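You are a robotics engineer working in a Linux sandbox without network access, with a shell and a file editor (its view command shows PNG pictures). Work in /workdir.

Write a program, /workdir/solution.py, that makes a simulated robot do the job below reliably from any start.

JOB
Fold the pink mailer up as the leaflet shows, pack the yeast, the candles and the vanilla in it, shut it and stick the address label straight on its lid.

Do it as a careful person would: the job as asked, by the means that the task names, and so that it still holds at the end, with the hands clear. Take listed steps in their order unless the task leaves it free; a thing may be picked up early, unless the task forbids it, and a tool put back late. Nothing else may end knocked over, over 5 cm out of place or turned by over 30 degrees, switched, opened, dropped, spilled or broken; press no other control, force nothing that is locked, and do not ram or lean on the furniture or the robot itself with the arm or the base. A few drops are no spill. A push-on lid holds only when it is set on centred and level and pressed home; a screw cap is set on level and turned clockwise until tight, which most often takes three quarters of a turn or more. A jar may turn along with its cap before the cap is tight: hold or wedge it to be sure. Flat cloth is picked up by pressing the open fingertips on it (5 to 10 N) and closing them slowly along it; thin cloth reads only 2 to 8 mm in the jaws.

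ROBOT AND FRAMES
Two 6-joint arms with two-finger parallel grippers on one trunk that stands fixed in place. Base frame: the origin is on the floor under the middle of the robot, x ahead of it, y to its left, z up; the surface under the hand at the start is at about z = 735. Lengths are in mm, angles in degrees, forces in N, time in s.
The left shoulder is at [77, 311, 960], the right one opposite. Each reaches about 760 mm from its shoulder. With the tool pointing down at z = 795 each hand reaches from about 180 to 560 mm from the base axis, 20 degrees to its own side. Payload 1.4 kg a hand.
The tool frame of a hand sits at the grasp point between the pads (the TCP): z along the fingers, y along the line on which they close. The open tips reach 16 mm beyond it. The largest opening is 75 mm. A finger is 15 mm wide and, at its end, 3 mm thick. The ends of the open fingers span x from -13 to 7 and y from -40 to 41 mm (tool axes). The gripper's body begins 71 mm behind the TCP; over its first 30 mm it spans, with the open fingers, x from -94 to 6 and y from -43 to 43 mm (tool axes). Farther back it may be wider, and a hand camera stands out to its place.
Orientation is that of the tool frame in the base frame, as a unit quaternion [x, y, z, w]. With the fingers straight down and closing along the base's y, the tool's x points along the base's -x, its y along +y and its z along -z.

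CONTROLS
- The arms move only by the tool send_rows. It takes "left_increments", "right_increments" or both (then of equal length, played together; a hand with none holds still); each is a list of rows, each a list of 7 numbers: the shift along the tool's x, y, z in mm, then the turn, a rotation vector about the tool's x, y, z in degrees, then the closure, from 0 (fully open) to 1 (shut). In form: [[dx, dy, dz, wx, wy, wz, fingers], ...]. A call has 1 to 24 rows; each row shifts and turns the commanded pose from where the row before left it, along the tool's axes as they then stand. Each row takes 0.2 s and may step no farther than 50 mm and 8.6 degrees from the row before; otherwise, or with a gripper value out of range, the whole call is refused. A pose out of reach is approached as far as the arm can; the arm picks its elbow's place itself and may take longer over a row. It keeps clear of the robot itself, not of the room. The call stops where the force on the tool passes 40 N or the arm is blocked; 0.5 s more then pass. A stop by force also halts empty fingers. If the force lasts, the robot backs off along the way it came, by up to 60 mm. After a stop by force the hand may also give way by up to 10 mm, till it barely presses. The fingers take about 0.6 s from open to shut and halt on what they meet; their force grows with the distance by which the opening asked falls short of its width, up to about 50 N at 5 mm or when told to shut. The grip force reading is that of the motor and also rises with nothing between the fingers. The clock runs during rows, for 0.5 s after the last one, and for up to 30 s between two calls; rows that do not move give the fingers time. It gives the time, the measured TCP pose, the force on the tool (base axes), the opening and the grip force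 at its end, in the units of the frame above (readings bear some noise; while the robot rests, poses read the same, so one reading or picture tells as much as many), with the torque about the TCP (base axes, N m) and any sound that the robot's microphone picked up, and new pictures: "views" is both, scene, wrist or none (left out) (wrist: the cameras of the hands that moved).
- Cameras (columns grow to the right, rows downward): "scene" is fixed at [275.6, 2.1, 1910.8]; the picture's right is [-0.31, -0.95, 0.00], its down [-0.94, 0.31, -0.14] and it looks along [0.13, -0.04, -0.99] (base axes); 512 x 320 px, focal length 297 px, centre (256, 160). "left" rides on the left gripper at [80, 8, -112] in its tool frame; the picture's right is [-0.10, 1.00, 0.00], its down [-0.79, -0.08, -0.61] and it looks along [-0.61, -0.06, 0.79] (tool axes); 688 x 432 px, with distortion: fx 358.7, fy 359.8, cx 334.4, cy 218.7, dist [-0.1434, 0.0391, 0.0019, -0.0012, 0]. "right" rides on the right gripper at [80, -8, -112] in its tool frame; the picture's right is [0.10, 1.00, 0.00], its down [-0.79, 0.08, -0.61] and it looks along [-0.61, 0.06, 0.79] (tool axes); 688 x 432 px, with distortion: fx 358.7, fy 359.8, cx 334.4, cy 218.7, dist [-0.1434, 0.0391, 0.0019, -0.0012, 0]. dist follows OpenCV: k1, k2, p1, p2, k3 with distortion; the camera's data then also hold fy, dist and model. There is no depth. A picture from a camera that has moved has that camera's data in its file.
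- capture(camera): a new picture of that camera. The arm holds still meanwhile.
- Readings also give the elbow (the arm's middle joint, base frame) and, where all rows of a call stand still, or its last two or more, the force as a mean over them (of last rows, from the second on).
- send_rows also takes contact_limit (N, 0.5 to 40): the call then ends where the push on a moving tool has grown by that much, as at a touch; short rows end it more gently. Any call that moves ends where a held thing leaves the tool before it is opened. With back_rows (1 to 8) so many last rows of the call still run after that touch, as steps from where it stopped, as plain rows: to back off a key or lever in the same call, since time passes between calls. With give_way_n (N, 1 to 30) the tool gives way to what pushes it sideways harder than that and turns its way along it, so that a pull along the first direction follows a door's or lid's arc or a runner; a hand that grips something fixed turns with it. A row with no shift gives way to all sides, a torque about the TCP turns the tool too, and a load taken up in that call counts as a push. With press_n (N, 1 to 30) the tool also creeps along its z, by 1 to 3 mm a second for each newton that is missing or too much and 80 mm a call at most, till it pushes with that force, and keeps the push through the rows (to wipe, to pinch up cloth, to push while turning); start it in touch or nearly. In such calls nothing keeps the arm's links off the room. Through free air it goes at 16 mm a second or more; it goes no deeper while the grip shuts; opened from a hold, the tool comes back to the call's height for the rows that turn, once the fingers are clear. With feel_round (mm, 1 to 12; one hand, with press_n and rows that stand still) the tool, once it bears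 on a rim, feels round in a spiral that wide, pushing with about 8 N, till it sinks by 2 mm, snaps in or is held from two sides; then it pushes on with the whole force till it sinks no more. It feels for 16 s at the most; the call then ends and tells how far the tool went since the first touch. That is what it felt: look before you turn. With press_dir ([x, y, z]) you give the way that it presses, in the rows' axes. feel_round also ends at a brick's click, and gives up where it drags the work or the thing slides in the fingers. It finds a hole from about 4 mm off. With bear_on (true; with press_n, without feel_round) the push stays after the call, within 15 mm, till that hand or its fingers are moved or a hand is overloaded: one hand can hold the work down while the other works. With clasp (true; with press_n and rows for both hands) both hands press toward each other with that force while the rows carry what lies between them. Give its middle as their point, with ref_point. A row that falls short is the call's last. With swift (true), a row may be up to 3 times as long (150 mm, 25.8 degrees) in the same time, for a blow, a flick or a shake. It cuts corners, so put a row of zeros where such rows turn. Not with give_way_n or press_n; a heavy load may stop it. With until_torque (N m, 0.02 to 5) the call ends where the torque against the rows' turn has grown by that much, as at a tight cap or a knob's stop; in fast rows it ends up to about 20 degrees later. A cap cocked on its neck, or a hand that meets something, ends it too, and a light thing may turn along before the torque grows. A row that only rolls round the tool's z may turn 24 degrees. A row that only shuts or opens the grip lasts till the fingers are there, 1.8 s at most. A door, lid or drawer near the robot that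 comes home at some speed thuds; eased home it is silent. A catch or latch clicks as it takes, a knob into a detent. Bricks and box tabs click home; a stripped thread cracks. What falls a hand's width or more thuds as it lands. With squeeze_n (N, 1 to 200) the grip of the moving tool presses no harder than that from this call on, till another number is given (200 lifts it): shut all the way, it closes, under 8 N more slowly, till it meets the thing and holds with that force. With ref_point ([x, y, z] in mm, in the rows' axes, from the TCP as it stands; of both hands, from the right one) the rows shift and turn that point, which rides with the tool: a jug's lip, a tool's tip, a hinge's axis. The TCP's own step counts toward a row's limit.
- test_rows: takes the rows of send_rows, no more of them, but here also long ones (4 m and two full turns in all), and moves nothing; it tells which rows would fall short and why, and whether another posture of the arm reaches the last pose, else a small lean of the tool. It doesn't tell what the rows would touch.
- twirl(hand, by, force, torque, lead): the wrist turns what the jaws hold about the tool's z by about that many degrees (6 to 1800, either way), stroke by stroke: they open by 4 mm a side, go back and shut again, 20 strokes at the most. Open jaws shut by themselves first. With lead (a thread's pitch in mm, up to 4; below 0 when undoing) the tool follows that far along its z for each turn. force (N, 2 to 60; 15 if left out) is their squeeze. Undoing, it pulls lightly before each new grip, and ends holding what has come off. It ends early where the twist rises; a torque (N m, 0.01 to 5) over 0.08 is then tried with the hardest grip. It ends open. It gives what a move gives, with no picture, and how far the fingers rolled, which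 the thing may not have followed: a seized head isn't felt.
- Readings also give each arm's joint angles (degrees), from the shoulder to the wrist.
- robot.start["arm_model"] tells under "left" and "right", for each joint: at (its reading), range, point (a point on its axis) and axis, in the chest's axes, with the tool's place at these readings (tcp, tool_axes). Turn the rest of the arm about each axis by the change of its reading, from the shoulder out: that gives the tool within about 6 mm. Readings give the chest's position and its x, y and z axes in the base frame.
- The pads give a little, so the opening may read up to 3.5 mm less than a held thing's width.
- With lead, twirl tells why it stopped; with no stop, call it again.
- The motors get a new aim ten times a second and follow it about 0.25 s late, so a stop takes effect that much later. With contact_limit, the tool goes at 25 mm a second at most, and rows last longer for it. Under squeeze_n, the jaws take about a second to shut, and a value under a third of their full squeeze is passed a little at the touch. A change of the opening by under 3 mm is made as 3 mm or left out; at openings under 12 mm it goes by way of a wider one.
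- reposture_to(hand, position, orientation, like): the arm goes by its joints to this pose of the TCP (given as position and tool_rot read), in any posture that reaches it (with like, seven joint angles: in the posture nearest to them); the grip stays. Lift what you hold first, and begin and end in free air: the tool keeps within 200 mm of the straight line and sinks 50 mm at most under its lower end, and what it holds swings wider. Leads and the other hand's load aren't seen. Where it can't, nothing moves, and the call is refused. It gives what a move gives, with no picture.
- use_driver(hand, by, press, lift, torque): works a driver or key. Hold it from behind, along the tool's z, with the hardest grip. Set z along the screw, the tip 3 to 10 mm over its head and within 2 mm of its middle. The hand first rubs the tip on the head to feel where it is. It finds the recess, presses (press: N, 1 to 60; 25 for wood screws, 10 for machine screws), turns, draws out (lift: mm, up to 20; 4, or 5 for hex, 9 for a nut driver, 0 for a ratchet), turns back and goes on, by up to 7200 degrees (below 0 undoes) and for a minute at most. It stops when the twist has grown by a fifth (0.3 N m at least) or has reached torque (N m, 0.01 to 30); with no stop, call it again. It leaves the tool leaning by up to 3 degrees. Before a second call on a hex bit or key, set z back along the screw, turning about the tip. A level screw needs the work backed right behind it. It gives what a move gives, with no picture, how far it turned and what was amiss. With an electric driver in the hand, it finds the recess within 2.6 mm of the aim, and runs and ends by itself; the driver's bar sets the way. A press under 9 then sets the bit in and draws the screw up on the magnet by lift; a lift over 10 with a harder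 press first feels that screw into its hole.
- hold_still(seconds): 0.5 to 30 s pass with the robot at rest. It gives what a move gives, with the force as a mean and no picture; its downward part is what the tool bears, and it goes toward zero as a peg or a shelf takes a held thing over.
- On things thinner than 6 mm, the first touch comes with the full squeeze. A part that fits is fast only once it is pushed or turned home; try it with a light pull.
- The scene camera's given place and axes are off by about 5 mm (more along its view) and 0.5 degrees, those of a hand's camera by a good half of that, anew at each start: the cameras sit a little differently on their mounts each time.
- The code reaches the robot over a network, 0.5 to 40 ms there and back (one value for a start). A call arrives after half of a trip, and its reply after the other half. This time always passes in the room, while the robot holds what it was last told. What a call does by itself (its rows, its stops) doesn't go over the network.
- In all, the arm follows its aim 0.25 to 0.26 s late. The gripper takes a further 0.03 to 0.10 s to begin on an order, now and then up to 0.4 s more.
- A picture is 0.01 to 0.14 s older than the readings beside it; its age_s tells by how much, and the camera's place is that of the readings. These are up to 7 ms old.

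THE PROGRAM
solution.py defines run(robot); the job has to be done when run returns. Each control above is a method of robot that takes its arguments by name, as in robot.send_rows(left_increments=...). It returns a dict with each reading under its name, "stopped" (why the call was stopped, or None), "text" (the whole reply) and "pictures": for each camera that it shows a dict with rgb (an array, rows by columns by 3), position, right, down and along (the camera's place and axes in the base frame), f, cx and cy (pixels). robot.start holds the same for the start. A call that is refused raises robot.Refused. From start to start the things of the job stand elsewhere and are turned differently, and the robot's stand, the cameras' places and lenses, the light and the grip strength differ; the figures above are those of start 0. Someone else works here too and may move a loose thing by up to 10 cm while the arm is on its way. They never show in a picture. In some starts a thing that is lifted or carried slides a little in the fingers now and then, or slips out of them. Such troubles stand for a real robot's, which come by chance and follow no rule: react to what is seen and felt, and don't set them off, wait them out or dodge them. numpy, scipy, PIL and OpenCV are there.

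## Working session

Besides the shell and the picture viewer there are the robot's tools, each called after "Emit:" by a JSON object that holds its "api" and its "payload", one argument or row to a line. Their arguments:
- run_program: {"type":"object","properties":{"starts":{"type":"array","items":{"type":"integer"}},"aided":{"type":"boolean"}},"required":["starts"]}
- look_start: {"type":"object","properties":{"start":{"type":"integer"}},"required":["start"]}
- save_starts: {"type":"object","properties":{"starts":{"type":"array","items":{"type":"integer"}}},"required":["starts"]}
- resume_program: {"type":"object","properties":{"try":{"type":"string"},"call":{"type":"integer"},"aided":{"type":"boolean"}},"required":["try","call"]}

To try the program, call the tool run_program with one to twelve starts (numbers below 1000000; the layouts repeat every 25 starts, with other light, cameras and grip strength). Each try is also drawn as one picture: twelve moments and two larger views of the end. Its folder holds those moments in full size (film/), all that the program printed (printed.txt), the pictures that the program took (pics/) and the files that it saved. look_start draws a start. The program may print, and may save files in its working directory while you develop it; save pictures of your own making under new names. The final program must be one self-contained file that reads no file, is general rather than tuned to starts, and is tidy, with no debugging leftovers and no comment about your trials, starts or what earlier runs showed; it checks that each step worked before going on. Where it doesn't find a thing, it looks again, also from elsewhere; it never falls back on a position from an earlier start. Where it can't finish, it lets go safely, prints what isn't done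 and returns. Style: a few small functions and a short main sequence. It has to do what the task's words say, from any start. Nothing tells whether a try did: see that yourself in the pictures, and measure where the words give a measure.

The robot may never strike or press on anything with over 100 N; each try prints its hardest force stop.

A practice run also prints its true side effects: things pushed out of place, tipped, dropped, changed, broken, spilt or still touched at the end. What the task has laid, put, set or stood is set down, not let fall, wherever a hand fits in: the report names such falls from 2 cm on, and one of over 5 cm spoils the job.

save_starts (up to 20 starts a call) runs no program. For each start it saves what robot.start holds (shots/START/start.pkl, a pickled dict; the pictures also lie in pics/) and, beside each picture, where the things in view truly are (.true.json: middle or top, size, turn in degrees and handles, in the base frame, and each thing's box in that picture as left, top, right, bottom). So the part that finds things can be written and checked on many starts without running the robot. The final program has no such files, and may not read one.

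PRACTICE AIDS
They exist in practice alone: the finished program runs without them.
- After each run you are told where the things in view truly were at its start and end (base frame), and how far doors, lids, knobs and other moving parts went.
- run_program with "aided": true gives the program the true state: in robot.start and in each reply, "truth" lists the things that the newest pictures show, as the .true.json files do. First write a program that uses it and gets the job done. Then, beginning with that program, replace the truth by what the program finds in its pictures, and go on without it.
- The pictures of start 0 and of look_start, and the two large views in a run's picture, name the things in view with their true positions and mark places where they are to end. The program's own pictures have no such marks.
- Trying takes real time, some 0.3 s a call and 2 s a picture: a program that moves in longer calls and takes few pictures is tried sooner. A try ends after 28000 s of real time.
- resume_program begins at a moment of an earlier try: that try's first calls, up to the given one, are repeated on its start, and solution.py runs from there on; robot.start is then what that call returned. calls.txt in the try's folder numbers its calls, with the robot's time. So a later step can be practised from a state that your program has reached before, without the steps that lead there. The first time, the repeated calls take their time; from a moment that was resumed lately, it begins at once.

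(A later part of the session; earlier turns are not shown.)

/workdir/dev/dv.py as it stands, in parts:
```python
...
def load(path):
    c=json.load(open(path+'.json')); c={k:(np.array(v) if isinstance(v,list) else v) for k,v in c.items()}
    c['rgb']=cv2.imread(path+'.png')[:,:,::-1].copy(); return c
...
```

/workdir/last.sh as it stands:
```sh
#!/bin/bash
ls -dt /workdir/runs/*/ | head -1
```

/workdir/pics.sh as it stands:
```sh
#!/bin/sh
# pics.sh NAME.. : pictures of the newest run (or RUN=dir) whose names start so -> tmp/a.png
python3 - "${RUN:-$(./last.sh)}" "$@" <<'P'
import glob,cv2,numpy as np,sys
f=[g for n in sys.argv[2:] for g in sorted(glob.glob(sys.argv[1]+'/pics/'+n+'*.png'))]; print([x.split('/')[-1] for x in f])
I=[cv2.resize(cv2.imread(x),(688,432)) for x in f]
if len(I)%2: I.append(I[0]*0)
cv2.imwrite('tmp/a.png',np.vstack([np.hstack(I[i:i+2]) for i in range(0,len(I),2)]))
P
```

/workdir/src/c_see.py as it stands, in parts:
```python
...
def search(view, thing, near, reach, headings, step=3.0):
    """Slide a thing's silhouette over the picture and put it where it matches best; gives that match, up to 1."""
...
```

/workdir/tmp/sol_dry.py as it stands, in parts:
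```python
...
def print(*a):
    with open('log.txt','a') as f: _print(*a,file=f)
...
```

View /workdir/runs/096_start112/film.png

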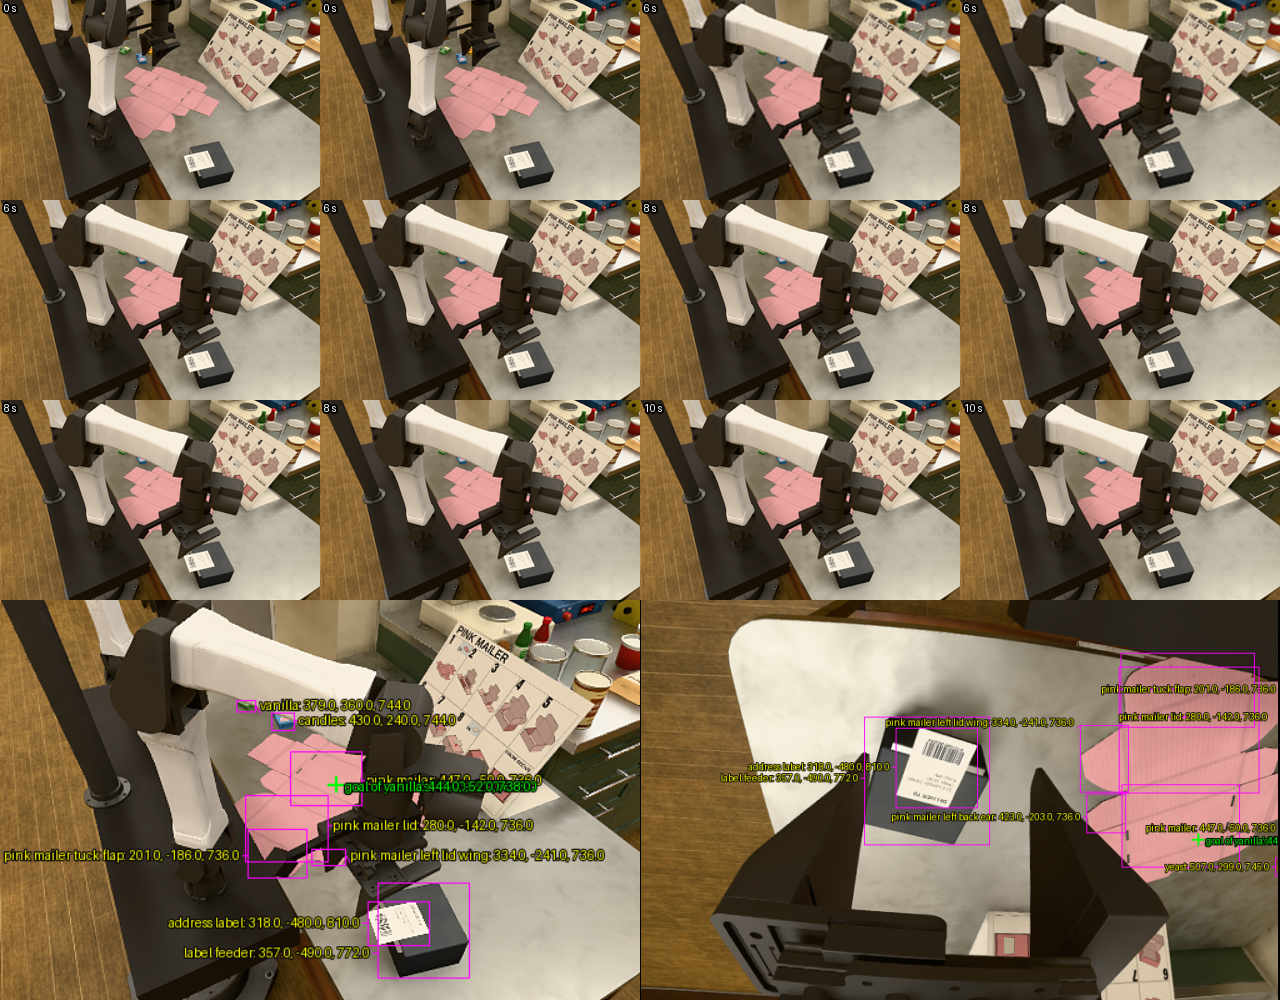

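```bash
cd /workdir && RUN=runs/096_start112 ./pics.sh 004 008; ls dev; sed -n 1,200p dev/dt.py
```

```text
['004_scene.png', '008_scene.png']
ba.py
ba2.py
calfit.py
calmodel.py
chain.py
cr.py
devtools.py
dry.py
dry2.py
dt.py
dv.py
e1.py
e10.py
e11.py
e12.py
e13.py
e14.py
e15.py
e16.py
e17.py
e18.py
e19.py
e2.py
e20.py
e3.py
e4.py
e5.py
e6.py
e7.py
e8.py
e9.py
geo.py
hist.py
kin.py
lib0.py
lk.py
off.py
st.py
ve.py


np.set_printoptions(precision=1, suppress=True, linewidth=200)
import pickle,time,traceback,glob
LONG={'front':'front wall','back':'back wall','lid':'lid','flap':'tuck flap'}; ABBR={'front':'F','back':'B','lid':'lid','flap':'flap'}
for s_,w_ in((1,'left'),(-1,'right')):
    for k_,l_,a_ in(('front ear','front ear','e%sF'),('back ear','back ear','e%sB'),('wing','lid wing','w%s'),('outer','outer wall','%so'),('top','wall top','%st'),('inner','inner wall','%si')):
        LONG[k_,s_]=w_+' '+l_; ABBR[k_,s_]=a_%w_[0].upper()
SHORT={'pink mailer '+LONG[k]:ABBR[k] for k in LONG}
D=dict(calls=0,T={},age={},off=(np.zeros(2),np.zeros(2),0.),truth=False,looks=0,table=None,verbose=True)
_print=print
def print(*a):
    with open('log.txt','a') as f: _print(*a,file=f)
def ang(n):
    t=D['T'].get('pink mailer '+LONG[n]); return t['now'] if t else 0.
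def toworld(x,y,h):
    a,b,d=D['off']; return np.r_[b+(turn(Z,d)@vec(x-a[0],y-a[1],0))[:2],wrap(h+d)]
def truebox(raw=False):
    T,A=D['T'],D['age']; l,r='pink mailer left wall top','pink mailer right wall top'
    if A.get('pink mailer',-1)>=min(A.get(l,-1),A.get(r,-1)): t=T['pink mailer']; v=(*t['centre'][:2],t['yaw']+90)
    else: l,r=vec(*T[l]['pivot']),vec(*T[r]['pivot']); v=(*(l+r)[:2]/2,math.degrees(math.atan2(r[0]-l[0],l[1]-r[1])))
    return vec(*v) if raw else toworld(*v)
def tr(b):
    o=[]; done=all(ang((k,s))>80 for k in('top',) for s in(1,-1))
    for t in b.last.get('truth') or []:
        if 'now' in t and abs(t['now'])>1.9 and not(done and 86<t['now']<94 and ('wall' in t['name'] or 'ear' in t['name'])): o.append('%s=%.0f'%(SHORT.get(t['name'],t['name']),t['now']))
    return ' '.join(['M%.0f,%.0f y%.0f t%s'%(*truebox(),D['T'].get('pink mailer',{}).get('tilt'))]+sorted(o)) if D['T'] else ''
def show(b,arm,F,tag='',aim=None):
    i=lambda v:','.join('%.0f'%x for x in v)
    print('  #%d'%D['calls'],tag,arm.name[0],'tip',i(F.local(arm.pose.p)),'err',i(F.local(arm.pose.p)-F.local((aim or arm.aim).p)),'F',i(F.axes.T@arm.force),'w',arm.width,tr(b))
def tab(b,arm,tag):
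    if not D['T']: return
    a,t,i=[ang((k,arm.side)) for k in('outer','top','inner')]
    r=np.radians(np.cumsum([a,t,i])); y=98.5+np.cos(r)@[69,7,68.5]; z=np.sin(r)@[69,7,68.5]
    print('  #%d'%D['calls'],tag,'w',arm.width,'F',arm.force,'at',Place(*truebox()).toward(arm).local(arm.pose.p),a,t,i,'tab %.1f %.1f'%(y,z),'clicks',b.clicks)
NAMES={'yellow':'yeast','blue':'candles','green':'vanilla','white':'address label','pale':'address label'}
def cart(b,c,tag):
    t=D['T'].get(NAMES[c.colour])
    if not t: return
    w=toworld(*t['centre'][:2],t['yaw']+90); M=Place(*truebox())
    print('  #%d'%D['calls'],tag,t['name'],'est',c.state,'off',c.state[:2]-w[:2],'%.1f'%wrap(c.state[2]-w[2],180),'z',t['centre'][2],'tilt',t['tilt'],'w',b.left.width,'inbox',M.local(vec(*w[:2],0))[:2],'%.0f'%wrap(w[2]-M.heading,180))
def lab(b,arm,P,tag):
    t=D['T'].get('address label')
    if not t: return
    w=toworld(*t['centre'][:2],t['yaw']+90)
    print('  #%d'%D['calls'],tag,'tip',P.local(arm.pose.p),'F',arm.force,'w',arm.width,P.local(vec(*w[:2],t['centre'][2])),'yaw %.1f'%wrap(w[2]-P.heading),'tilt',t['tilt'],t['foot_top_z'])
KEEP=('q_aim','push','bias','lag','grip','point','cal','sent','q','reading','width','force','busy','adrift')
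def armstate(a): return {k:(tuple(v) if isinstance(v,Pose) else v if np.isscalar(v) else v.copy()) for k in KEEP for v in[getattr(a,k)]}
def setarm(a,d): a.__dict__.update({k:Pose(*v) if isinstance(v,tuple) else v for k,v in d.items()})
def things(t): return [t.box,t.label,t.feeder,*t.cartons.values()]
SEEN=[]
_see,_look,_adjust=see,look,adjust
def see(b,arm=None):
    v=_see(b,arm); p=dict(D['cap']['pictures'][arm.name if arm else 'scene']); p['rgb']=cv2.imencode('.png',np.asarray(p['rgb']))[1]
    SEEN.append((p,[armstate(a) for a in b.arms],arm.name if arm else None)); return v
def keep(b,name,box):
    t=D['T'].get('address label')
    pickle.dump((SEEN[-2:],box.state,t and (toworld(*t['centre'][:2],t['yaw']+90),t),name),open(name+'.pkl','wb'))
def adjust(arm,views,box):
    s=_adjust(arm,views,box); print('cal',arm.name,len(views),'%.2f'%s,arm.cal)
    if D['T']: t=truebox(True); D['off']=(t[:2],box.state[:2].copy(),wrap(box.state[2]-t[2]))
    return s
_land=Bot.land
def land_(b,arm,pose,back=12*Z):
    try: _land(b,arm,pose,back)
    except Failed:
        print('  land miss',arm.pose.p-pose.p,'F',b.left.force,b.right.force,'other',[a.pose.p-a.aim.p for a in b.arms if a is not arm],'q',arm.q,arm.q_aim,arm.bias); raise
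Bot.land=land_
_crease=crease
def crease(*a,**k):
    h=_crease(*a,**k); print('  held',h); return h
def look(b,box,loose=()):
    SEEN.clear(); before=box.state.copy(); t0=time.time(); err=None
    try: _look(b,box,loose)
    except Failed as e: err=e
    D['looks']+=1; true=np.r_[truebox(),[ang(n) for n in FOLDS]] if D['T'] else None
    pickle.dump((SEEN,before,true,D['step'],loose),open('look%02d.pkl'%D['looks'],'wb'))
    if D['T']:
        d=wrap(box.state-true)
        print('#%d look%d'%(D['calls'],D['looks']),box.state[:3],'off',d[:3],' '.join('%s=%.0f%s'%(ABBR[n],t,'(%+.0f)'%e if abs(e)>2.5 else '') for n,t,e in zip(FOLDS,true[3:],d[3:]) if abs(t)>1.9 or abs(e)>2.5),err or '')
        if D['truth'] and D['step'] not in list(STEPS)[:3]: box.state=true; err=None
    else: print('#%d look%d'%(D['calls'],D['looks']),box.state,err or '')
    if err: raise err
    return box.place
def devrun(robot,resume=None,stop=None,truth=False,steps=None):
    class Shim: pass
    steps=steps or STEPS; s=Shim(); table=Table(); first=0; points={}
    if resume:
        run_=glob.glob('/workdir/runs/%s*'%resume)[0]; s.start=pickle.load(open(run_+'/start.pkl','rb')); points=pickle.load(open(run_+'/points.pkl','rb'))
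        name=min(points,key=lambda k:(round(abs(points[k]['t']-robot.start['time_s']),1),-points[k]['i'])); P=points[name]; print('resume',name,P['t'],robot.start['time_s'])
        first=list(steps).index(name); points={k:v for k,v in points.items() if v['i']<P['i']}
    else: s.start=robot.start
    pickle.dump(dict(s.start),open('start.pkl','wb')); b=Bot(s); note=b.note
    def rec(r):
        note(r)
        for t in r.get('truth') or []: D['T'][t['name']]=t; D['age'][t['name']]=D['calls']
        for l in r['text'].split('\n'):
            if 'out of reach' in l or l and not l.startswith(('left','right','time_s','chest','truth','stops so','picture','scene')): print('  #%d TEXT'%D['calls'],l.replace('approached as far as the arm can: ','')[:170])
    b.note=rec; rec({**robot.start,'text':''})
    if resume:
        for a,d in zip(b.arms,P['arms']): setarm(a,d)
        for t,v in zip(things(table),P['things']): t.state=v
        table.edge,table.station=P['table']; D.update(P['D'])
    class Count:
        Refused=getattr(robot,'Refused',Exception)
        def capture(s,camera):
            D['calls']+=1; D['cap']=r=robot.capture(camera=camera)
            for t in r.get('truth') or []: D['T'][t['name']]=t; D['age'][t['name']]=D['calls']
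            return r
        def __getattr__(s,n):
            D['calls']+=1; return getattr(robot,n)
    b.robot=Count(); D['truth']=truth; D['bot']=b; D['table']=table
    for i,(n,step) in list(enumerate(steps.items()))[first:]:
        D['step']=n
        points[n]=dict(i=i,t=b.last['time_s'],arms=[armstate(a) for a in b.arms],things=[t.state.copy() for t in things(table)],table=(table.edge,table.station),D=pickle.loads(pickle.dumps({k:D[k] for k in('calls','T','age','off','looks')})))
        pickle.dump(points,open('points.pkl','wb')); print('== %s  resume call %d  t=%.0f'%(n,D['calls']+1,b.last['time_s']))
        if n==stop: break
        try: step(b,table)
        except Failed as e:
            print('FAILED',n,'#%d'%D['calls'],e,[f.name for f in traceback.extract_tb(e.__traceback__)][1:],tr(b)); _print('FAILED',n,e); return
        if i==0:
            print('edge',table.edge,'station',table.station)
            for c in things(table)[3:]+[table.label]: cart(b,c,'found')
    print('END t=%.0f'%b.last['time_s'],tr(b))
```

View /workdir/tmp/a.png

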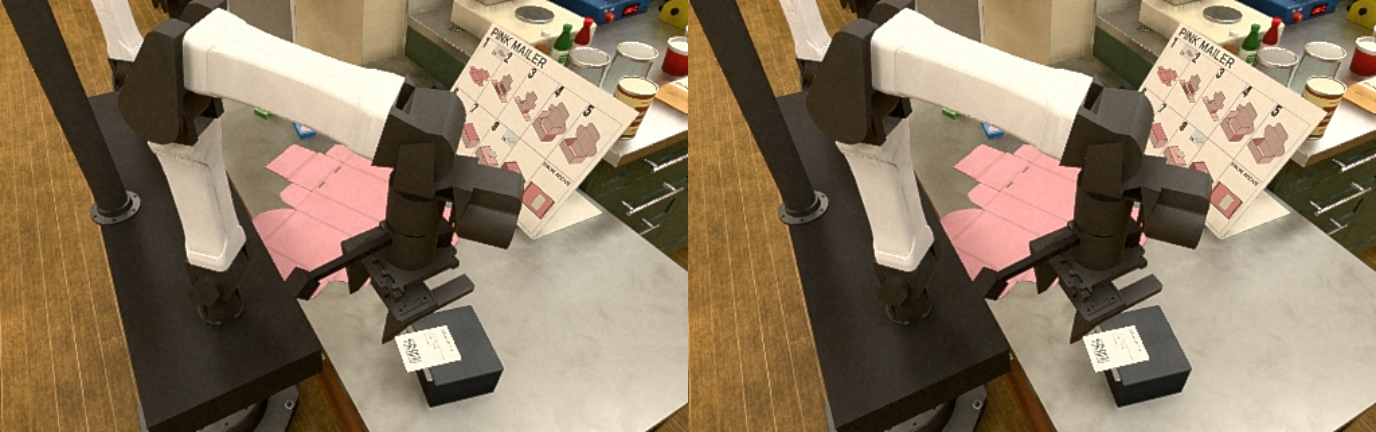

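```bash
cd /workdir && cat runs/096_start112/pics/000_scene.json; echo; python3 - <<'E'
import glob,json,re,numpy as np
np.set_printoptions(precision=2,suppress=True)
S={}
for f in glob.glob('runs/*/pics/000_scene.json')+glob.glob('shots/*/pics/000_scene.json'):
    n=int(re.search(r'(\d+)/pics',f)[1]); S[n]=json.load(open(f))
for n in sorted(S,key=lambda n:(n%25,n)):
    j=S[n]; j=j.get('camera',j) if isinstance(j.get('camera'),dict) else j
    print(n%25,n,np.round(j['position']),np.array(j['along']),round(j['f']))
E
```

```text
{"position": [20.0, -772.7, 1474.2], "right": [0.8839, -0.4676, 0.0], "down": [-0.3215, -0.6078, -0.7261], "along": [0.3395, 0.6419, -0.6875], "f": 365.5, "cx": 256.0, "cy": 160.0, "age_s": 0.1}
0 0 [ 276.    2. 1911.] [ 0.13 -0.04 -0.99] 297
0 50 [ 257.  -13. 1908.] [ 0.17  0.   -0.99] 358
0 100 [ 310.  101. 1911.] [ 0.09 -0.13 -0.99] 258
1 1 [ 310.   23. 1892.] [ 0.11 -0.1  -0.99] 322
1 51 [ 223.  -20. 1876.] [ 0.23 -0.01 -0.97] 389
1 101 [ 324. -151. 1887.] [ 0.15  0.12 -0.98] 408
2 2 [  21. -135. 1822.] [ 0.34  0.05 -0.94] 364
2 52 [  27. -204. 1751.] [ 0.37  0.06 -0.93] 375
3 3 [ 116. -205. 1824.] [ 0.27  0.22 -0.94] 378
3 103 [  25. -126. 2174.] [ 0.28  0.09 -0.96] 440
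4 4 [ 167.   78. 2139.] [ 0.25 -0.18 -0.95] 440
4 54 [ 166.  114. 2133.] [ 0.24 -0.2  -0.95] 440
5 5 [ 203.  125. 1834.] [ 0.26 -0.21 -0.94] 325
5 30 [  55.  102. 2164.] [ 0.25 -0.11 -0.96] 415
5 55 [  29.   51. 2161.] [ 0.31 -0.08 -0.95] 440
6 6 [ 259.  252. 1816.] [ 0.17 -0.4  -0.9 ] 317
6 31 [-101.  -93. 2054.] [ 0.42 -0.11 -0.9 ] 440
6 106 [  94.  338. 2103.] [ 0.25 -0.36 -0.9 ] 414
7 7 [ 191.  167. 1838.] [ 0.18 -0.19 -0.97] 264
7 57 [ 370.  252. 1794.] [ 0.12 -0.3  -0.95] 255
8 8 [  47. -134. 1776.] [ 0.39  0.1  -0.92] 379
8 33 [  11. -160. 2068.] [ 0.35  0.05 -0.93] 440
8 108 [ 184.   87. 2101.] [ 0.16 -0.13 -0.98] 371
9 9 [ 235. -134. 1864.] [ 0.18  0.04 -0.98] 354
9 34 [ 241. -117. 1859.] [ 0.14 -0.01 -0.99] 329
9 109 [  71.   45. 1801.] [ 0.28 -0.15 -0.95] 296
10 10 [  77.  105. 2182.] [ 0.2  -0.17 -0.96] 397
10 60 [ 125.  132. 2124.] [ 0.17 -0.19 -0.97] 384
11 11 [ 200. -284. 1840.] [ 0.26  0.27 -0.93] 434
11 36 [ 293.   31. 1857.] [ 0.18 -0.04 -0.98] 393
11 111 [ 230.  274. 1805.] [ 0.21 -0.3  -0.93] 292
12 12 [ 102. -166. 1842.] [ 0.18  0.1  -0.98] 282
12 112 [  20. -773. 1474.] [ 0.34  0.64 -0.69] 366
13 13 [ 225.  -45. 1800.] [ 0.15 -0.13 -0.98] 250
13 63 [   6.  -58. 2110.] [ 0.33 -0.1  -0.94] 440
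14 14 [ 119.   52. 1808.] [ 0.22 -0.18 -0.96] 302
14 114 [ 287.  -83. 1860.] [ 0.04 -0.06 -1.  ] 285
15 15 [ 240.  113. 1844.] [ 0.15 -0.2  -0.97] 244
15 40 [ 289.  193. 1838.] [ 0.12 -0.31 -0.94] 271
15 115 [ 182.   54. 2199.] [ 0.21 -0.12 -0.97] 440
16 16 [ 262.  -12. 1842.] [ 0.09 -0.04 -1.  ] 281
16 41 [  73.  172. 1770.] [ 0.41 -0.19 -0.89] 440
16 66 [ 188.  262. 1820.] [ 0.18 -0.28 -0.94] 279
17 17 [ 104. -144. 1776.] [ 0.35  0.07 -0.93] 407
17 67 [ 226.  263. 1854.] [ 0.17 -0.31 -0.94] 327
18 18 [ 105.  121. 2171.] [ 0.17 -0.08 -0.98] 393
18 43 [ 115.  165. 2169.] [ 0.15 -0.1  -0.98] 375
18 118 [ 258.   95. 1844.] [ 0.18 -0.07 -0.98] 365
19 19 [ 152.  -35. 2180.] [ 0.26 -0.08 -0.96] 440
19 44 [ 260.  155. 1866.] [ 0.16 -0.22 -0.96] 248
19 119 [ 104.  241. 2178.] [ 0.22 -0.26 -0.94] 364
20 20 [ 172.   66. 1880.] [ 0.17 -0.16 -0.97] 261
20 70 [  21.  -27. 1794.] [ 0.36 -0.18 -0.91] 373
21 21 [ 278.  -29. 1867.] [ 0.2  -0.03 -0.98] 383
21 46 [ 235.  157. 1862.] [ 0.17 -0.13 -0.98] 287
21 71 [  97.  172. 2168.] [ 0.26 -0.21 -0.94] 440
22 22 [ 244. -177. 1820.] [ 0.13  0.02 -0.99] 352
22 47 [ 254. -208. 1821.] [ 0.06  0.06 -1.  ] 304
23 23 [ 246. -170. 1841.] [ 0.14 -0.01 -0.99] 330
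23 48 [ 124.    4. 1817.] [ 0.28 -0.08 -0.96] 317
24 24 [   4.  178. 2176.] [ 0.29 -0.23 -0.93] 440
```

Emit:
{"api": "save_starts", "payload": {
  "starts": [1012,1037,1062,1087,1112,1137,1162,1187,1010,1035,1060,1085,1000,1001,1002,1003,1004,1005,1006,1007]
}}

```text
shots/1012: start.pkl, pics/000_scene.true.json, pics/000_right.true.json, pics/000_left.true.json
shots/1037: start.pkl, pics/000_scene.true.json, pics/000_right.true.json, pics/000_left.true.json
shots/1062: start.pkl, pics/000_scene.true.json, pics/000_right.true.json, pics/000_left.true.json
shots/1087: start.pkl, pics/000_scene.true.json, pics/000_right.true.json, pics/000_left.true.json
shots/1112: start.pkl, pics/000_scene.true.json, pics/000_right.true.json, pics/000_left.true.json
shots/1137: start.pkl, pics/000_scene.true.json, pics/000_right.true.json, pics/000_left.true.json
shots/1162: start.pkl, pics/000_scene.true.json, pics/000_right.true.json, pics/000_left.true.json
shots/1187: start.pkl, pics/000_scene.true.json, pics/000_right.true.json, pics/000_left.true.json
shots/1010: start.pkl, pics/000_scene.true.json, pics/000_right.true.json, pics/000_left.true.json
shots/1035: start.pkl, pics/000_scene.true.json, pics/000_right.true.json, pics/000_left.true.json
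shots/1060: start.pkl, pics/000_scene.true.json, pics/000_right.true.json, pics/000_left.true.json
shots/1085: start.pkl, pics/000_scene.true.json, pics/000_right.true.json, pics/000_left.true.json
shots/1000: start.pkl, pics/000_scene.true.json, pics/000_right.true.json, pics/000_left.true.json
shots/1001: start.pkl, pics/000_scene.true.json, pics/000_right.true.json, pics/000_left.true.json
shots/1002: start.pkl, pics/000_scene.true.json, pics/000_right.true.json, pics/000_left.true.json
shots/1003: start.pkl, pics/000_scene.true.json, pics/000_right.true.json, pics/000_left.true.json
shots/1004: start.pkl, pics/000_scene.true.json, pics/000_right.true.json, pics/000_left.true.json
shots/1005: start.pkl, pics/000_scene.true.json, pics/000_right.true.json, pics/000_left.true.json
shots/1006: start.pkl, pics/000_scene.true.json, pics/000_right.true.json, pics/000_left.true.json
shots/1007: start.pkl, pics/000_scene.true.json, pics/000_right.true.json, pics/000_left.true.json
```

```bash
cd /workdir && cat > dev/cams.py <<'E'
import glob,json,re,sys,numpy as np
np.set_printoptions(precision=2,suppress=True)
S={}
for f in glob.glob('/workdir/runs/*/pics/000_scene.json')+glob.glob('/workdir/shots/*/pics/000_scene.json'):
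    n=int(re.search(r'(\d+)/pics',f)[1]); S[n]=json.load(open(f))
print(len(S))
for n in sorted(S,key=lambda n:(n%25,n)):
    j=S[n]
    if j['along'][2]>-0.88: print(n%25,n,np.round(j['position']),np.array(j['along']),round(j['f']))
E
python3 dev/cams.py
```

```text
81
12 112 [  20. -773. 1474.] [ 0.34  0.64 -0.69] 366
12 1187 [  -95. -1073.  1625.] [ 0.4   0.67 -0.62] 440
```

Emit:
{"api": "save_starts", "payload": {
  "starts": [1008,1009,1011,1013,1014,1015,1016,1017,1018,1019,1020,1021,1022,1023,1024,1025,1026,1027,1028,1029]
}}

```text
shots/1008: start.pkl, pics/000_scene.true.json, pics/000_right.true.json, pics/000_left.true.json
shots/1009: start.pkl, pics/000_scene.true.json, pics/000_right.true.json, pics/000_left.true.json
shots/1011: start.pkl, pics/000_scene.true.json, pics/000_right.true.json, pics/000_left.true.json
shots/1013: start.pkl, pics/000_scene.true.json, pics/000_right.true.json, pics/000_left.true.json
shots/1014: start.pkl, pics/000_scene.true.json, pics/000_right.true.json, pics/000_left.true.json
shots/1015: start.pkl, pics/000_scene.true.json, pics/000_right.true.json, pics/000_left.true.json
shots/1016: start.pkl, pics/000_scene.true.json, pics/000_right.true.json, pics/000_left.true.json
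shots/1017: start.pkl, pics/000_scene.true.json, pics/000_right.true.json, pics/000_left.true.json
shots/1018: start.pkl, pics/000_scene.true.json, pics/000_right.true.json, pics/000_left.true.json
shots/1019: start.pkl, pics/000_scene.true.json, pics/000_right.true.json, pics/000_left.true.json
shots/1020: start.pkl, pics/000_scene.true.json, pics/000_right.true.json, pics/000_left.true.json
shots/1021: start.pkl, pics/000_scene.true.json, pics/000_right.true.json, pics/000_left.true.json
shots/1022: start.pkl, pics/000_scene.true.json, pics/000_right.true.json, pics/000_left.true.json
shots/1023: start.pkl, pics/000_scene.true.json, pics/000_right.true.json, pics/000_left.true.json
shots/1024: start.pkl, pics/000_scene.true.json, pics/000_right.true.json, pics/000_left.true.json
shots/1025: start.pkl, pics/000_scene.true.json, pics/000_right.true.json, pics/000_left.true.json
shots/1026: start.pkl, pics/000_scene.true.json, pics/000_right.true.json, pics/000_left.true.json
shots/1027: start.pkl, pics/000_scene.true.json, pics/000_right.true.json, pics/000_left.true.json
shots/1028: start.pkl, pics/000_scene.true.json, pics/000_right.true.json, pics/000_left.true.json
shots/1029: start.pkl, pics/000_scene.true.json, pics/000_right.true.json, pics/000_left.true.json
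```

Emit:
{"api": "save_starts", "payload": {
  "starts": [1030,1031,1032,1033,1034,1036,1038,1039,1040,1041,1042,1043,1044,1045,1046,1047,1048,1049,1050,1051]
}}

```text
shots/1030: start.pkl, pics/000_scene.true.json, pics/000_right.true.json, pics/000_left.true.json
shots/1031: start.pkl, pics/000_scene.true.json, pics/000_right.true.json, pics/000_left.true.json
shots/1032: start.pkl, pics/000_scene.true.json, pics/000_right.true.json, pics/000_left.true.json
shots/1033: start.pkl, pics/000_scene.true.json, pics/000_right.true.json, pics/000_left.true.json
shots/1034: start.pkl, pics/000_scene.true.json, pics/000_right.true.json, pics/000_left.true.json
shots/1036: start.pkl, pics/000_scene.true.json, pics/000_right.true.json, pics/000_left.true.json
shots/1038: start.pkl, pics/000_scene.true.json, pics/000_right.true.json, pics/000_left.true.json
shots/1039: start.pkl, pics/000_scene.true.json, pics/000_right.true.json, pics/000_left.true.json
shots/1040: start.pkl, pics/000_scene.true.json, pics/000_right.true.json, pics/000_left.true.json
shots/1041: start.pkl, pics/000_scene.true.json, pics/000_right.true.json, pics/000_left.true.json
shots/1042: start.pkl, pics/000_scene.true.json, pics/000_right.true.json, pics/000_left.true.json
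shots/1043: start.pkl, pics/000_scene.true.json, pics/000_right.true.json, pics/000_left.true.json
shots/1044: start.pkl, pics/000_scene.true.json, pics/000_right.true.json, pics/000_left.true.json
shots/1045: start.pkl, pics/000_scene.true.json, pics/000_right.true.json, pics/000_left.true.json
shots/1046: start.pkl, pics/000_scene.true.json, pics/000_right.true.json, pics/000_left.true.json
shots/1047: start.pkl, pics/000_scene.true.json, pics/000_right.true.json, pics/000_left.true.json
shots/1048: start.pkl, pics/000_scene.true.json, pics/000_right.true.json, pics/000_left.true.json
shots/1049: start.pkl, pics/000_scene.true.json, pics/000_right.true.json, pics/000_left.true.json
shots/1050: start.pkl, pics/000_scene.true.json, pics/000_right.true.json, pics/000_left.true.json
shots/1051: start.pkl, pics/000_scene.true.json, pics/000_right.true.json, pics/000_left.true.json
```

Emit:
{"api": "save_starts", "payload": {
  "starts": [1052,1053,1054,1055,1056,1057,1058,1059,1061,1063,1064,1065,1066,1067,1068,1069,1070,1071,1072,1073]
}}

```text
shots/1052: start.pkl, pics/000_scene.true.json, pics/000_right.true.json, pics/000_left.true.json
shots/1053: start.pkl, pics/000_scene.true.json, pics/000_right.true.json, pics/000_left.true.json
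shots/1054: start.pkl, pics/000_scene.true.json, pics/000_right.true.json, pics/000_left.true.json
shots/1055: start.pkl, pics/000_scene.true.json, pics/000_right.true.json, pics/000_left.true.json
shots/1056: start.pkl, pics/000_scene.true.json, pics/000_right.true.json, pics/000_left.true.json
shots/1057: start.pkl, pics/000_scene.true.json, pics/000_right.true.json, pics/000_left.true.json
shots/1058: start.pkl, pics/000_scene.true.json, pics/000_right.true.json, pics/000_left.true.json
shots/1059: start.pkl, pics/000_scene.true.json, pics/000_right.true.json, pics/000_left.true.json
shots/1061: start.pkl, pics/000_scene.true.json, pics/000_right.true.json, pics/000_left.true.json
shots/1063: start.pkl, pics/000_scene.true.json, pics/000_right.true.json, pics/000_left.true.json
shots/1064: start.pkl, pics/000_scene.true.json, pics/000_right.true.json, pics/000_left.true.json
shots/1065: start.pkl, pics/000_scene.true.json, pics/000_right.true.json, pics/000_left.true.json
shots/1066: start.pkl, pics/000_scene.true.json, pics/000_right.true.json, pics/000_left.true.json
shots/1067: start.pkl, pics/000_scene.true.json, pics/000_right.true.json, pics/000_left.true.json
shots/1068: start.pkl, pics/000_scene.true.json, pics/000_right.true.json, pics/000_left.true.json
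shots/1069: start.pkl, pics/000_scene.true.json, pics/000_right.true.json, pics/000_left.true.json
shots/1070: start.pkl, pics/000_scene.true.json, pics/000_right.true.json, pics/000_left.true.json
shots/1071: start.pkl, pics/000_scene.true.json, pics/000_right.true.json, pics/000_left.true.json
shots/1072: start.pkl, pics/000_scene.true.json, pics/000_right.true.json, pics/000_left.true.json
shots/1073: start.pkl, pics/000_scene.true.json, pics/000_right.true.json, pics/000_left.true.json
```

Emit:
{"api": "save_starts", "payload": {
  "starts": [1074,1075,1076,1077,1078,1079,1080,1081,1082,1083,1084,1086,1088,1089,1090,1091,1092,1093,1094,1095]
}}

```text
shots/1074: start.pkl, pics/000_scene.true.json, pics/000_right.true.json, pics/000_left.true.json
shots/1075: start.pkl, pics/000_scene.true.json, pics/000_right.true.json, pics/000_left.true.json
shots/1076: start.pkl, pics/000_scene.true.json, pics/000_right.true.json, pics/000_left.true.json
shots/1077: start.pkl, pics/000_scene.true.json, pics/000_right.true.json, pics/000_left.true.json
shots/1078: start.pkl, pics/000_scene.true.json, pics/000_right.true.json, pics/000_left.true.json
shots/1079: start.pkl, pics/000_scene.true.json, pics/000_right.true.json, pics/000_left.true.json
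shots/1080: start.pkl, pics/000_scene.true.json, pics/000_right.true.json, pics/000_left.true.json
shots/1081: start.pkl, pics/000_scene.true.json, pics/000_right.true.json, pics/000_left.true.json
shots/1082: start.pkl, pics/000_scene.true.json, pics/000_right.true.json, pics/000_left.true.json
shots/1083: start.pkl, pics/000_scene.true.json, pics/000_right.true.json, pics/000_left.true.json
shots/1084: start.pkl, pics/000_scene.true.json, pics/000_right.true.json, pics/000_left.true.json
shots/1086: start.pkl, pics/000_scene.true.json, pics/000_right.true.json, pics/000_left.true.json
shots/1088: start.pkl, pics/000_scene.true.json, pics/000_right.true.json, pics/000_left.true.json
shots/1089: start.pkl, pics/000_scene.true.json, pics/000_right.true.json, pics/000_left.true.json
shots/1090: start.pkl, pics/000_scene.true.json, pics/000_right.true.json, pics/000_left.true.json
shots/1091: start.pkl, pics/000_scene.true.json, pics/000_right.true.json, pics/000_left.true.json
shots/1092: start.pkl, pics/000_scene.true.json, pics/000_right.true.json, pics/000_left.true.json
shots/1093: start.pkl, pics/000_scene.true.json, pics/000_right.true.json, pics/000_left.true.json
shots/1094: start.pkl, pics/000_scene.true.json, pics/000_right.true.json, pics/000_left.true.json
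shots/1095: start.pkl, pics/000_scene.true.json, pics/000_right.true.json, pics/000_left.true.json
```

Emit:
{"api": "save_starts", "payload": {
  "starts": [1212,1237,1262,1287,1312,1337,1362,1387,1412,1437,1462,1487,1096,1097,1098,1099,1110,1135,1160,1185]
}}

```text
shots/1212: start.pkl, pics/000_scene.true.json, pics/000_right.true.json, pics/000_left.true.json
shots/1237: start.pkl, pics/000_scene.true.json, pics/000_right.true.json, pics/000_left.true.json
shots/1262: start.pkl, pics/000_scene.true.json, pics/000_right.true.json, pics/000_left.true.json
shots/1287: start.pkl, pics/000_scene.true.json, pics/000_right.true.json, pics/000_left.true.json
shots/1312: start.pkl, pics/000_scene.true.json, pics/000_right.true.json, pics/000_left.true.json
shots/1337: start.pkl, pics/000_scene.true.json, pics/000_right.true.json, pics/000_left.true.json
shots/1362: start.pkl, pics/000_scene.true.json, pics/000_right.true.json, pics/000_left.true.json
shots/1387: start.pkl, pics/000_scene.true.json, pics/000_right.true.json, pics/000_left.true.json
shots/1412: start.pkl, pics/000_scene.true.json, pics/000_right.true.json, pics/000_left.true.json
shots/1437: start.pkl, pics/000_scene.true.json, pics/000_right.true.json, pics/000_left.true.json
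shots/1462: start.pkl, pics/000_scene.true.json, pics/000_right.true.json, pics/000_left.true.json
shots/1487: start.pkl, pics/000_scene.true.json, pics/000_right.true.json, pics/000_left.true.json
shots/1096: start.pkl, pics/000_scene.true.json, pics/000_right.true.json, pics/000_left.true.json
shots/1097: start.pkl, pics/000_scene.true.json, pics/000_right.true.json, pics/000_left.true.json
shots/1098: start.pkl, pics/000_scene.true.json, pics/000_right.true.json, pics/000_left.true.json
shots/1099: start.pkl, pics/000_scene.true.json, pics/000_right.true.json, pics/000_left.true.json
shots/1110: start.pkl, pics/000_scene.true.json, pics/000_right.true.json, pics/000_left.true.json
shots/1135: start.pkl, pics/000_scene.true.json, pics/000_right.true.json, pics/000_left.true.json
shots/1160: start.pkl, pics/000_scene.true.json, pics/000_right.true.json, pics/000_left.true.json
shots/1185: start.pkl, pics/000_scene.true.json, pics/000_right.true.json, pics/000_left.true.json
```

```bash
cd /workdir && python3 dev/cams.py
```

```text
181
11 1011 [ 278.  749. 1497.] [ 0.14 -0.72 -0.68] 298
12 112 [  20. -773. 1474.] [ 0.34  0.64 -0.69] 366
12 1187 [  -95. -1073.  1625.] [ 0.4   0.67 -0.62] 440
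13 1063 [   29. -1082.  1709.] [ 0.33  0.65 -0.69] 440
```

```bash
cd /workdir; ls runs/096_start101/pics | grep png | sort -n | tail -14 | tr '\n' ' '; echo; ls runs/096_start100/pics | grep png | sort -n | tail -14 | tr '\n' ' '; RUN=runs/096_start101 ./pics.sh 843 847 848 868 871 872; cp tmp/a.png tmp/b.png; sed -n '814,875p' runs/096_start101/calls.txt | cut -c1-110 | head -70
```

```text
780_right.png 781_scene.png 810_left.png 813_right.png 814_scene.png 843_left.png 847_right.png 848_scene.png 868_left.png 871_right.png 872_scene.png 881_left.png 884_right.png 885_scene.png 
960_scene.png 963_left.png 966_right.png 967_scene.png 991_left.png 994_right.png 995_scene.png 999_right.png 1010_right.png 1013_scene.png 1016_right.png 1019_right.png 1022_right.png 1025_right.png ['843_left.png', '847_right.png', '848_scene.png', '868_left.png', '871_right.png', '872_scene.png']
814 1245.1 s send_rows
815 1246.7 s send_rows
816 1247.8 s send_rows
817 1248.5 s send_rows
818 1249.5 s hold_still
819 1249.5 s capture
820 1251.5 s send_rows
821 1252.5 s hold_still
822 1252.5 s capture
823 1252.5 s capture
824 1257.2 s send_rows
825 1258.7 s send_rows
826 1259.4 s send_rows
827 1260.7 s send_rows
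828 1262.2 s send_rows
829 1263.4 s send_rows
830 1264.3 s send_rows
831 1265.3 s hold_still
832 1265.3 s capture
833 1266.8 s send_rows
834 1267.8 s hold_still
835 1267.8 s capture
836 1267.9 s capture
```

View /workdir/tmp/b.png

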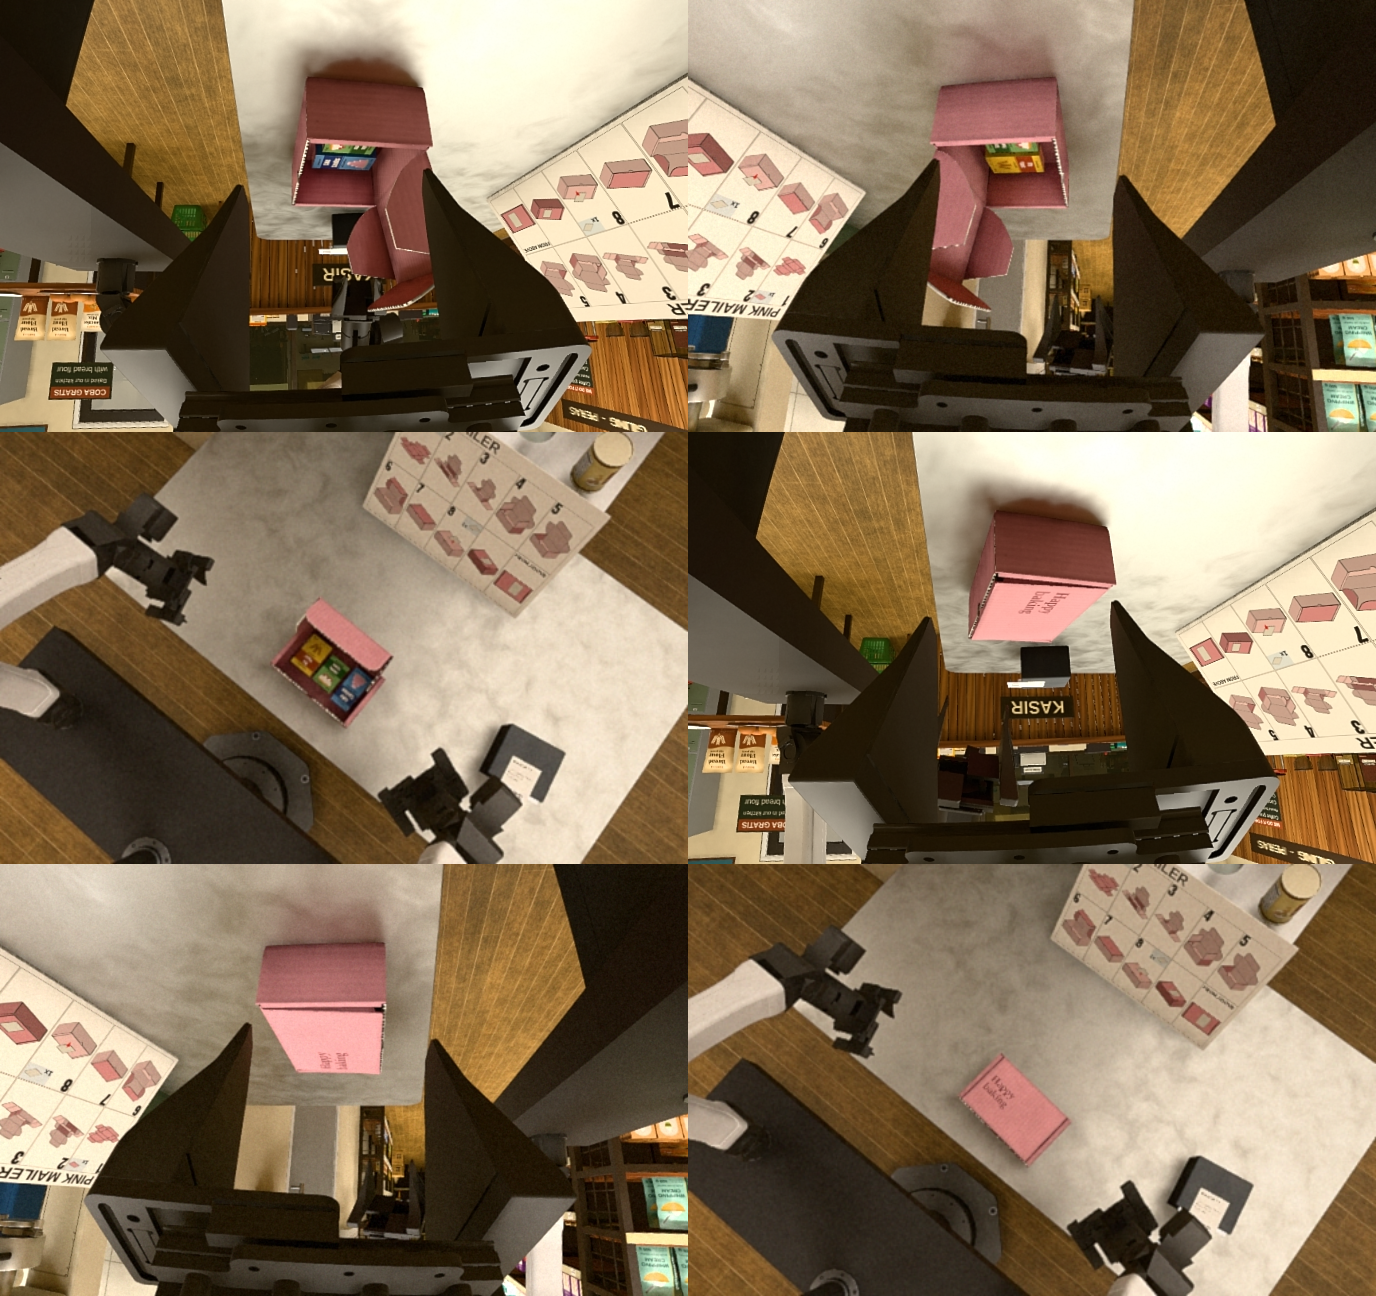

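```bash
cd /workdir && RUN=runs/096_start100 ./pics.sh 995 999 1010 1013; for f in runs/09[03]_*/log.txt; do awk '/^== shut/{p=1} /^== turn the box/{p=0} p' $f | grep -E "look[0-9]" | grep -oE "lid=[^ ]*" | tr '\n' ' '; echo -n "| "; done; tail -50 runs/096_start100/calls.txt | tr '\n' ';'
```

```text
['995_scene.png', '999_right.png', '1010_right.png', '1013_scene.png']
lid=4(-19) lid=5(-20) lid=5 lid=6 lid=6 lid=12(+8) | lid=92 | lid=92 | lid=92 | lid=92 | lid=92 | | | lid=92 | | lid=92 | lid=92 | lid=79 lid=79 lid=92 | lid=92 | lid=92 | lid=92 | lid=92 | lid=92 | lid=92 | lid=92 | lid=92 | lid=92 | lid=92 | lid=-8(+3) lid=-9 lid=-8 lid=91 | 927 1421.2 s send_rows;928 1422.0 s send_rows;929 1422.8 s send_rows;930 1423.6 s send_rows;931 1424.3 s send_rows;932 1425.1 s send_rows;933 1426.0 s send_rows;934 1427.5 s send_rows;935 1431.3 s send_rows;936 1432.8 s send_rows;937 1436.4 s send_rows;938 1439.3 s send_rows;939 1440.3 s hold_still;940 1440.3 s capture;941 1445.3 s send_rows;942 1446.3 s hold_still;943 1446.4 s capture;944 1446.4 s capture;945 1452.1 s send_rows;946 1454.8 s send_rows;947 1455.8 s hold_still;948 1455.8 s capture;949 1457.8 s send_rows;950 1458.9 s send_rows;951 1460.2 s send_rows;952 1461.0 s send_rows;953 1462.7 s send_rows;954 1463.5 s send_rows;955 1464.4 s send_rows;956 1465.5 s send_rows;957 1466.8 s send_rows;958 1467.9 s hold_still;959 1467.9 s capture;960 1473.3 s send_rows;961 1474.0 s send_rows;962 1474.0 s capture;963 1476.0 s send_rows;964 1477.0 s hold_still;965 1477.0 s capture;966 1478.9 s send_rows;967 1480.0 s hold_still;968 1480.0 s capture;969 1482.6 s send_rows;970 1483.6 s hold_still;971 1483.6 s capture;972 1487.2 s send_rows;973 1488.2 s hold_still;974 1488.2 s capture;975 1491.2 s send_rows;976 1495.4 s send_rows;
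```

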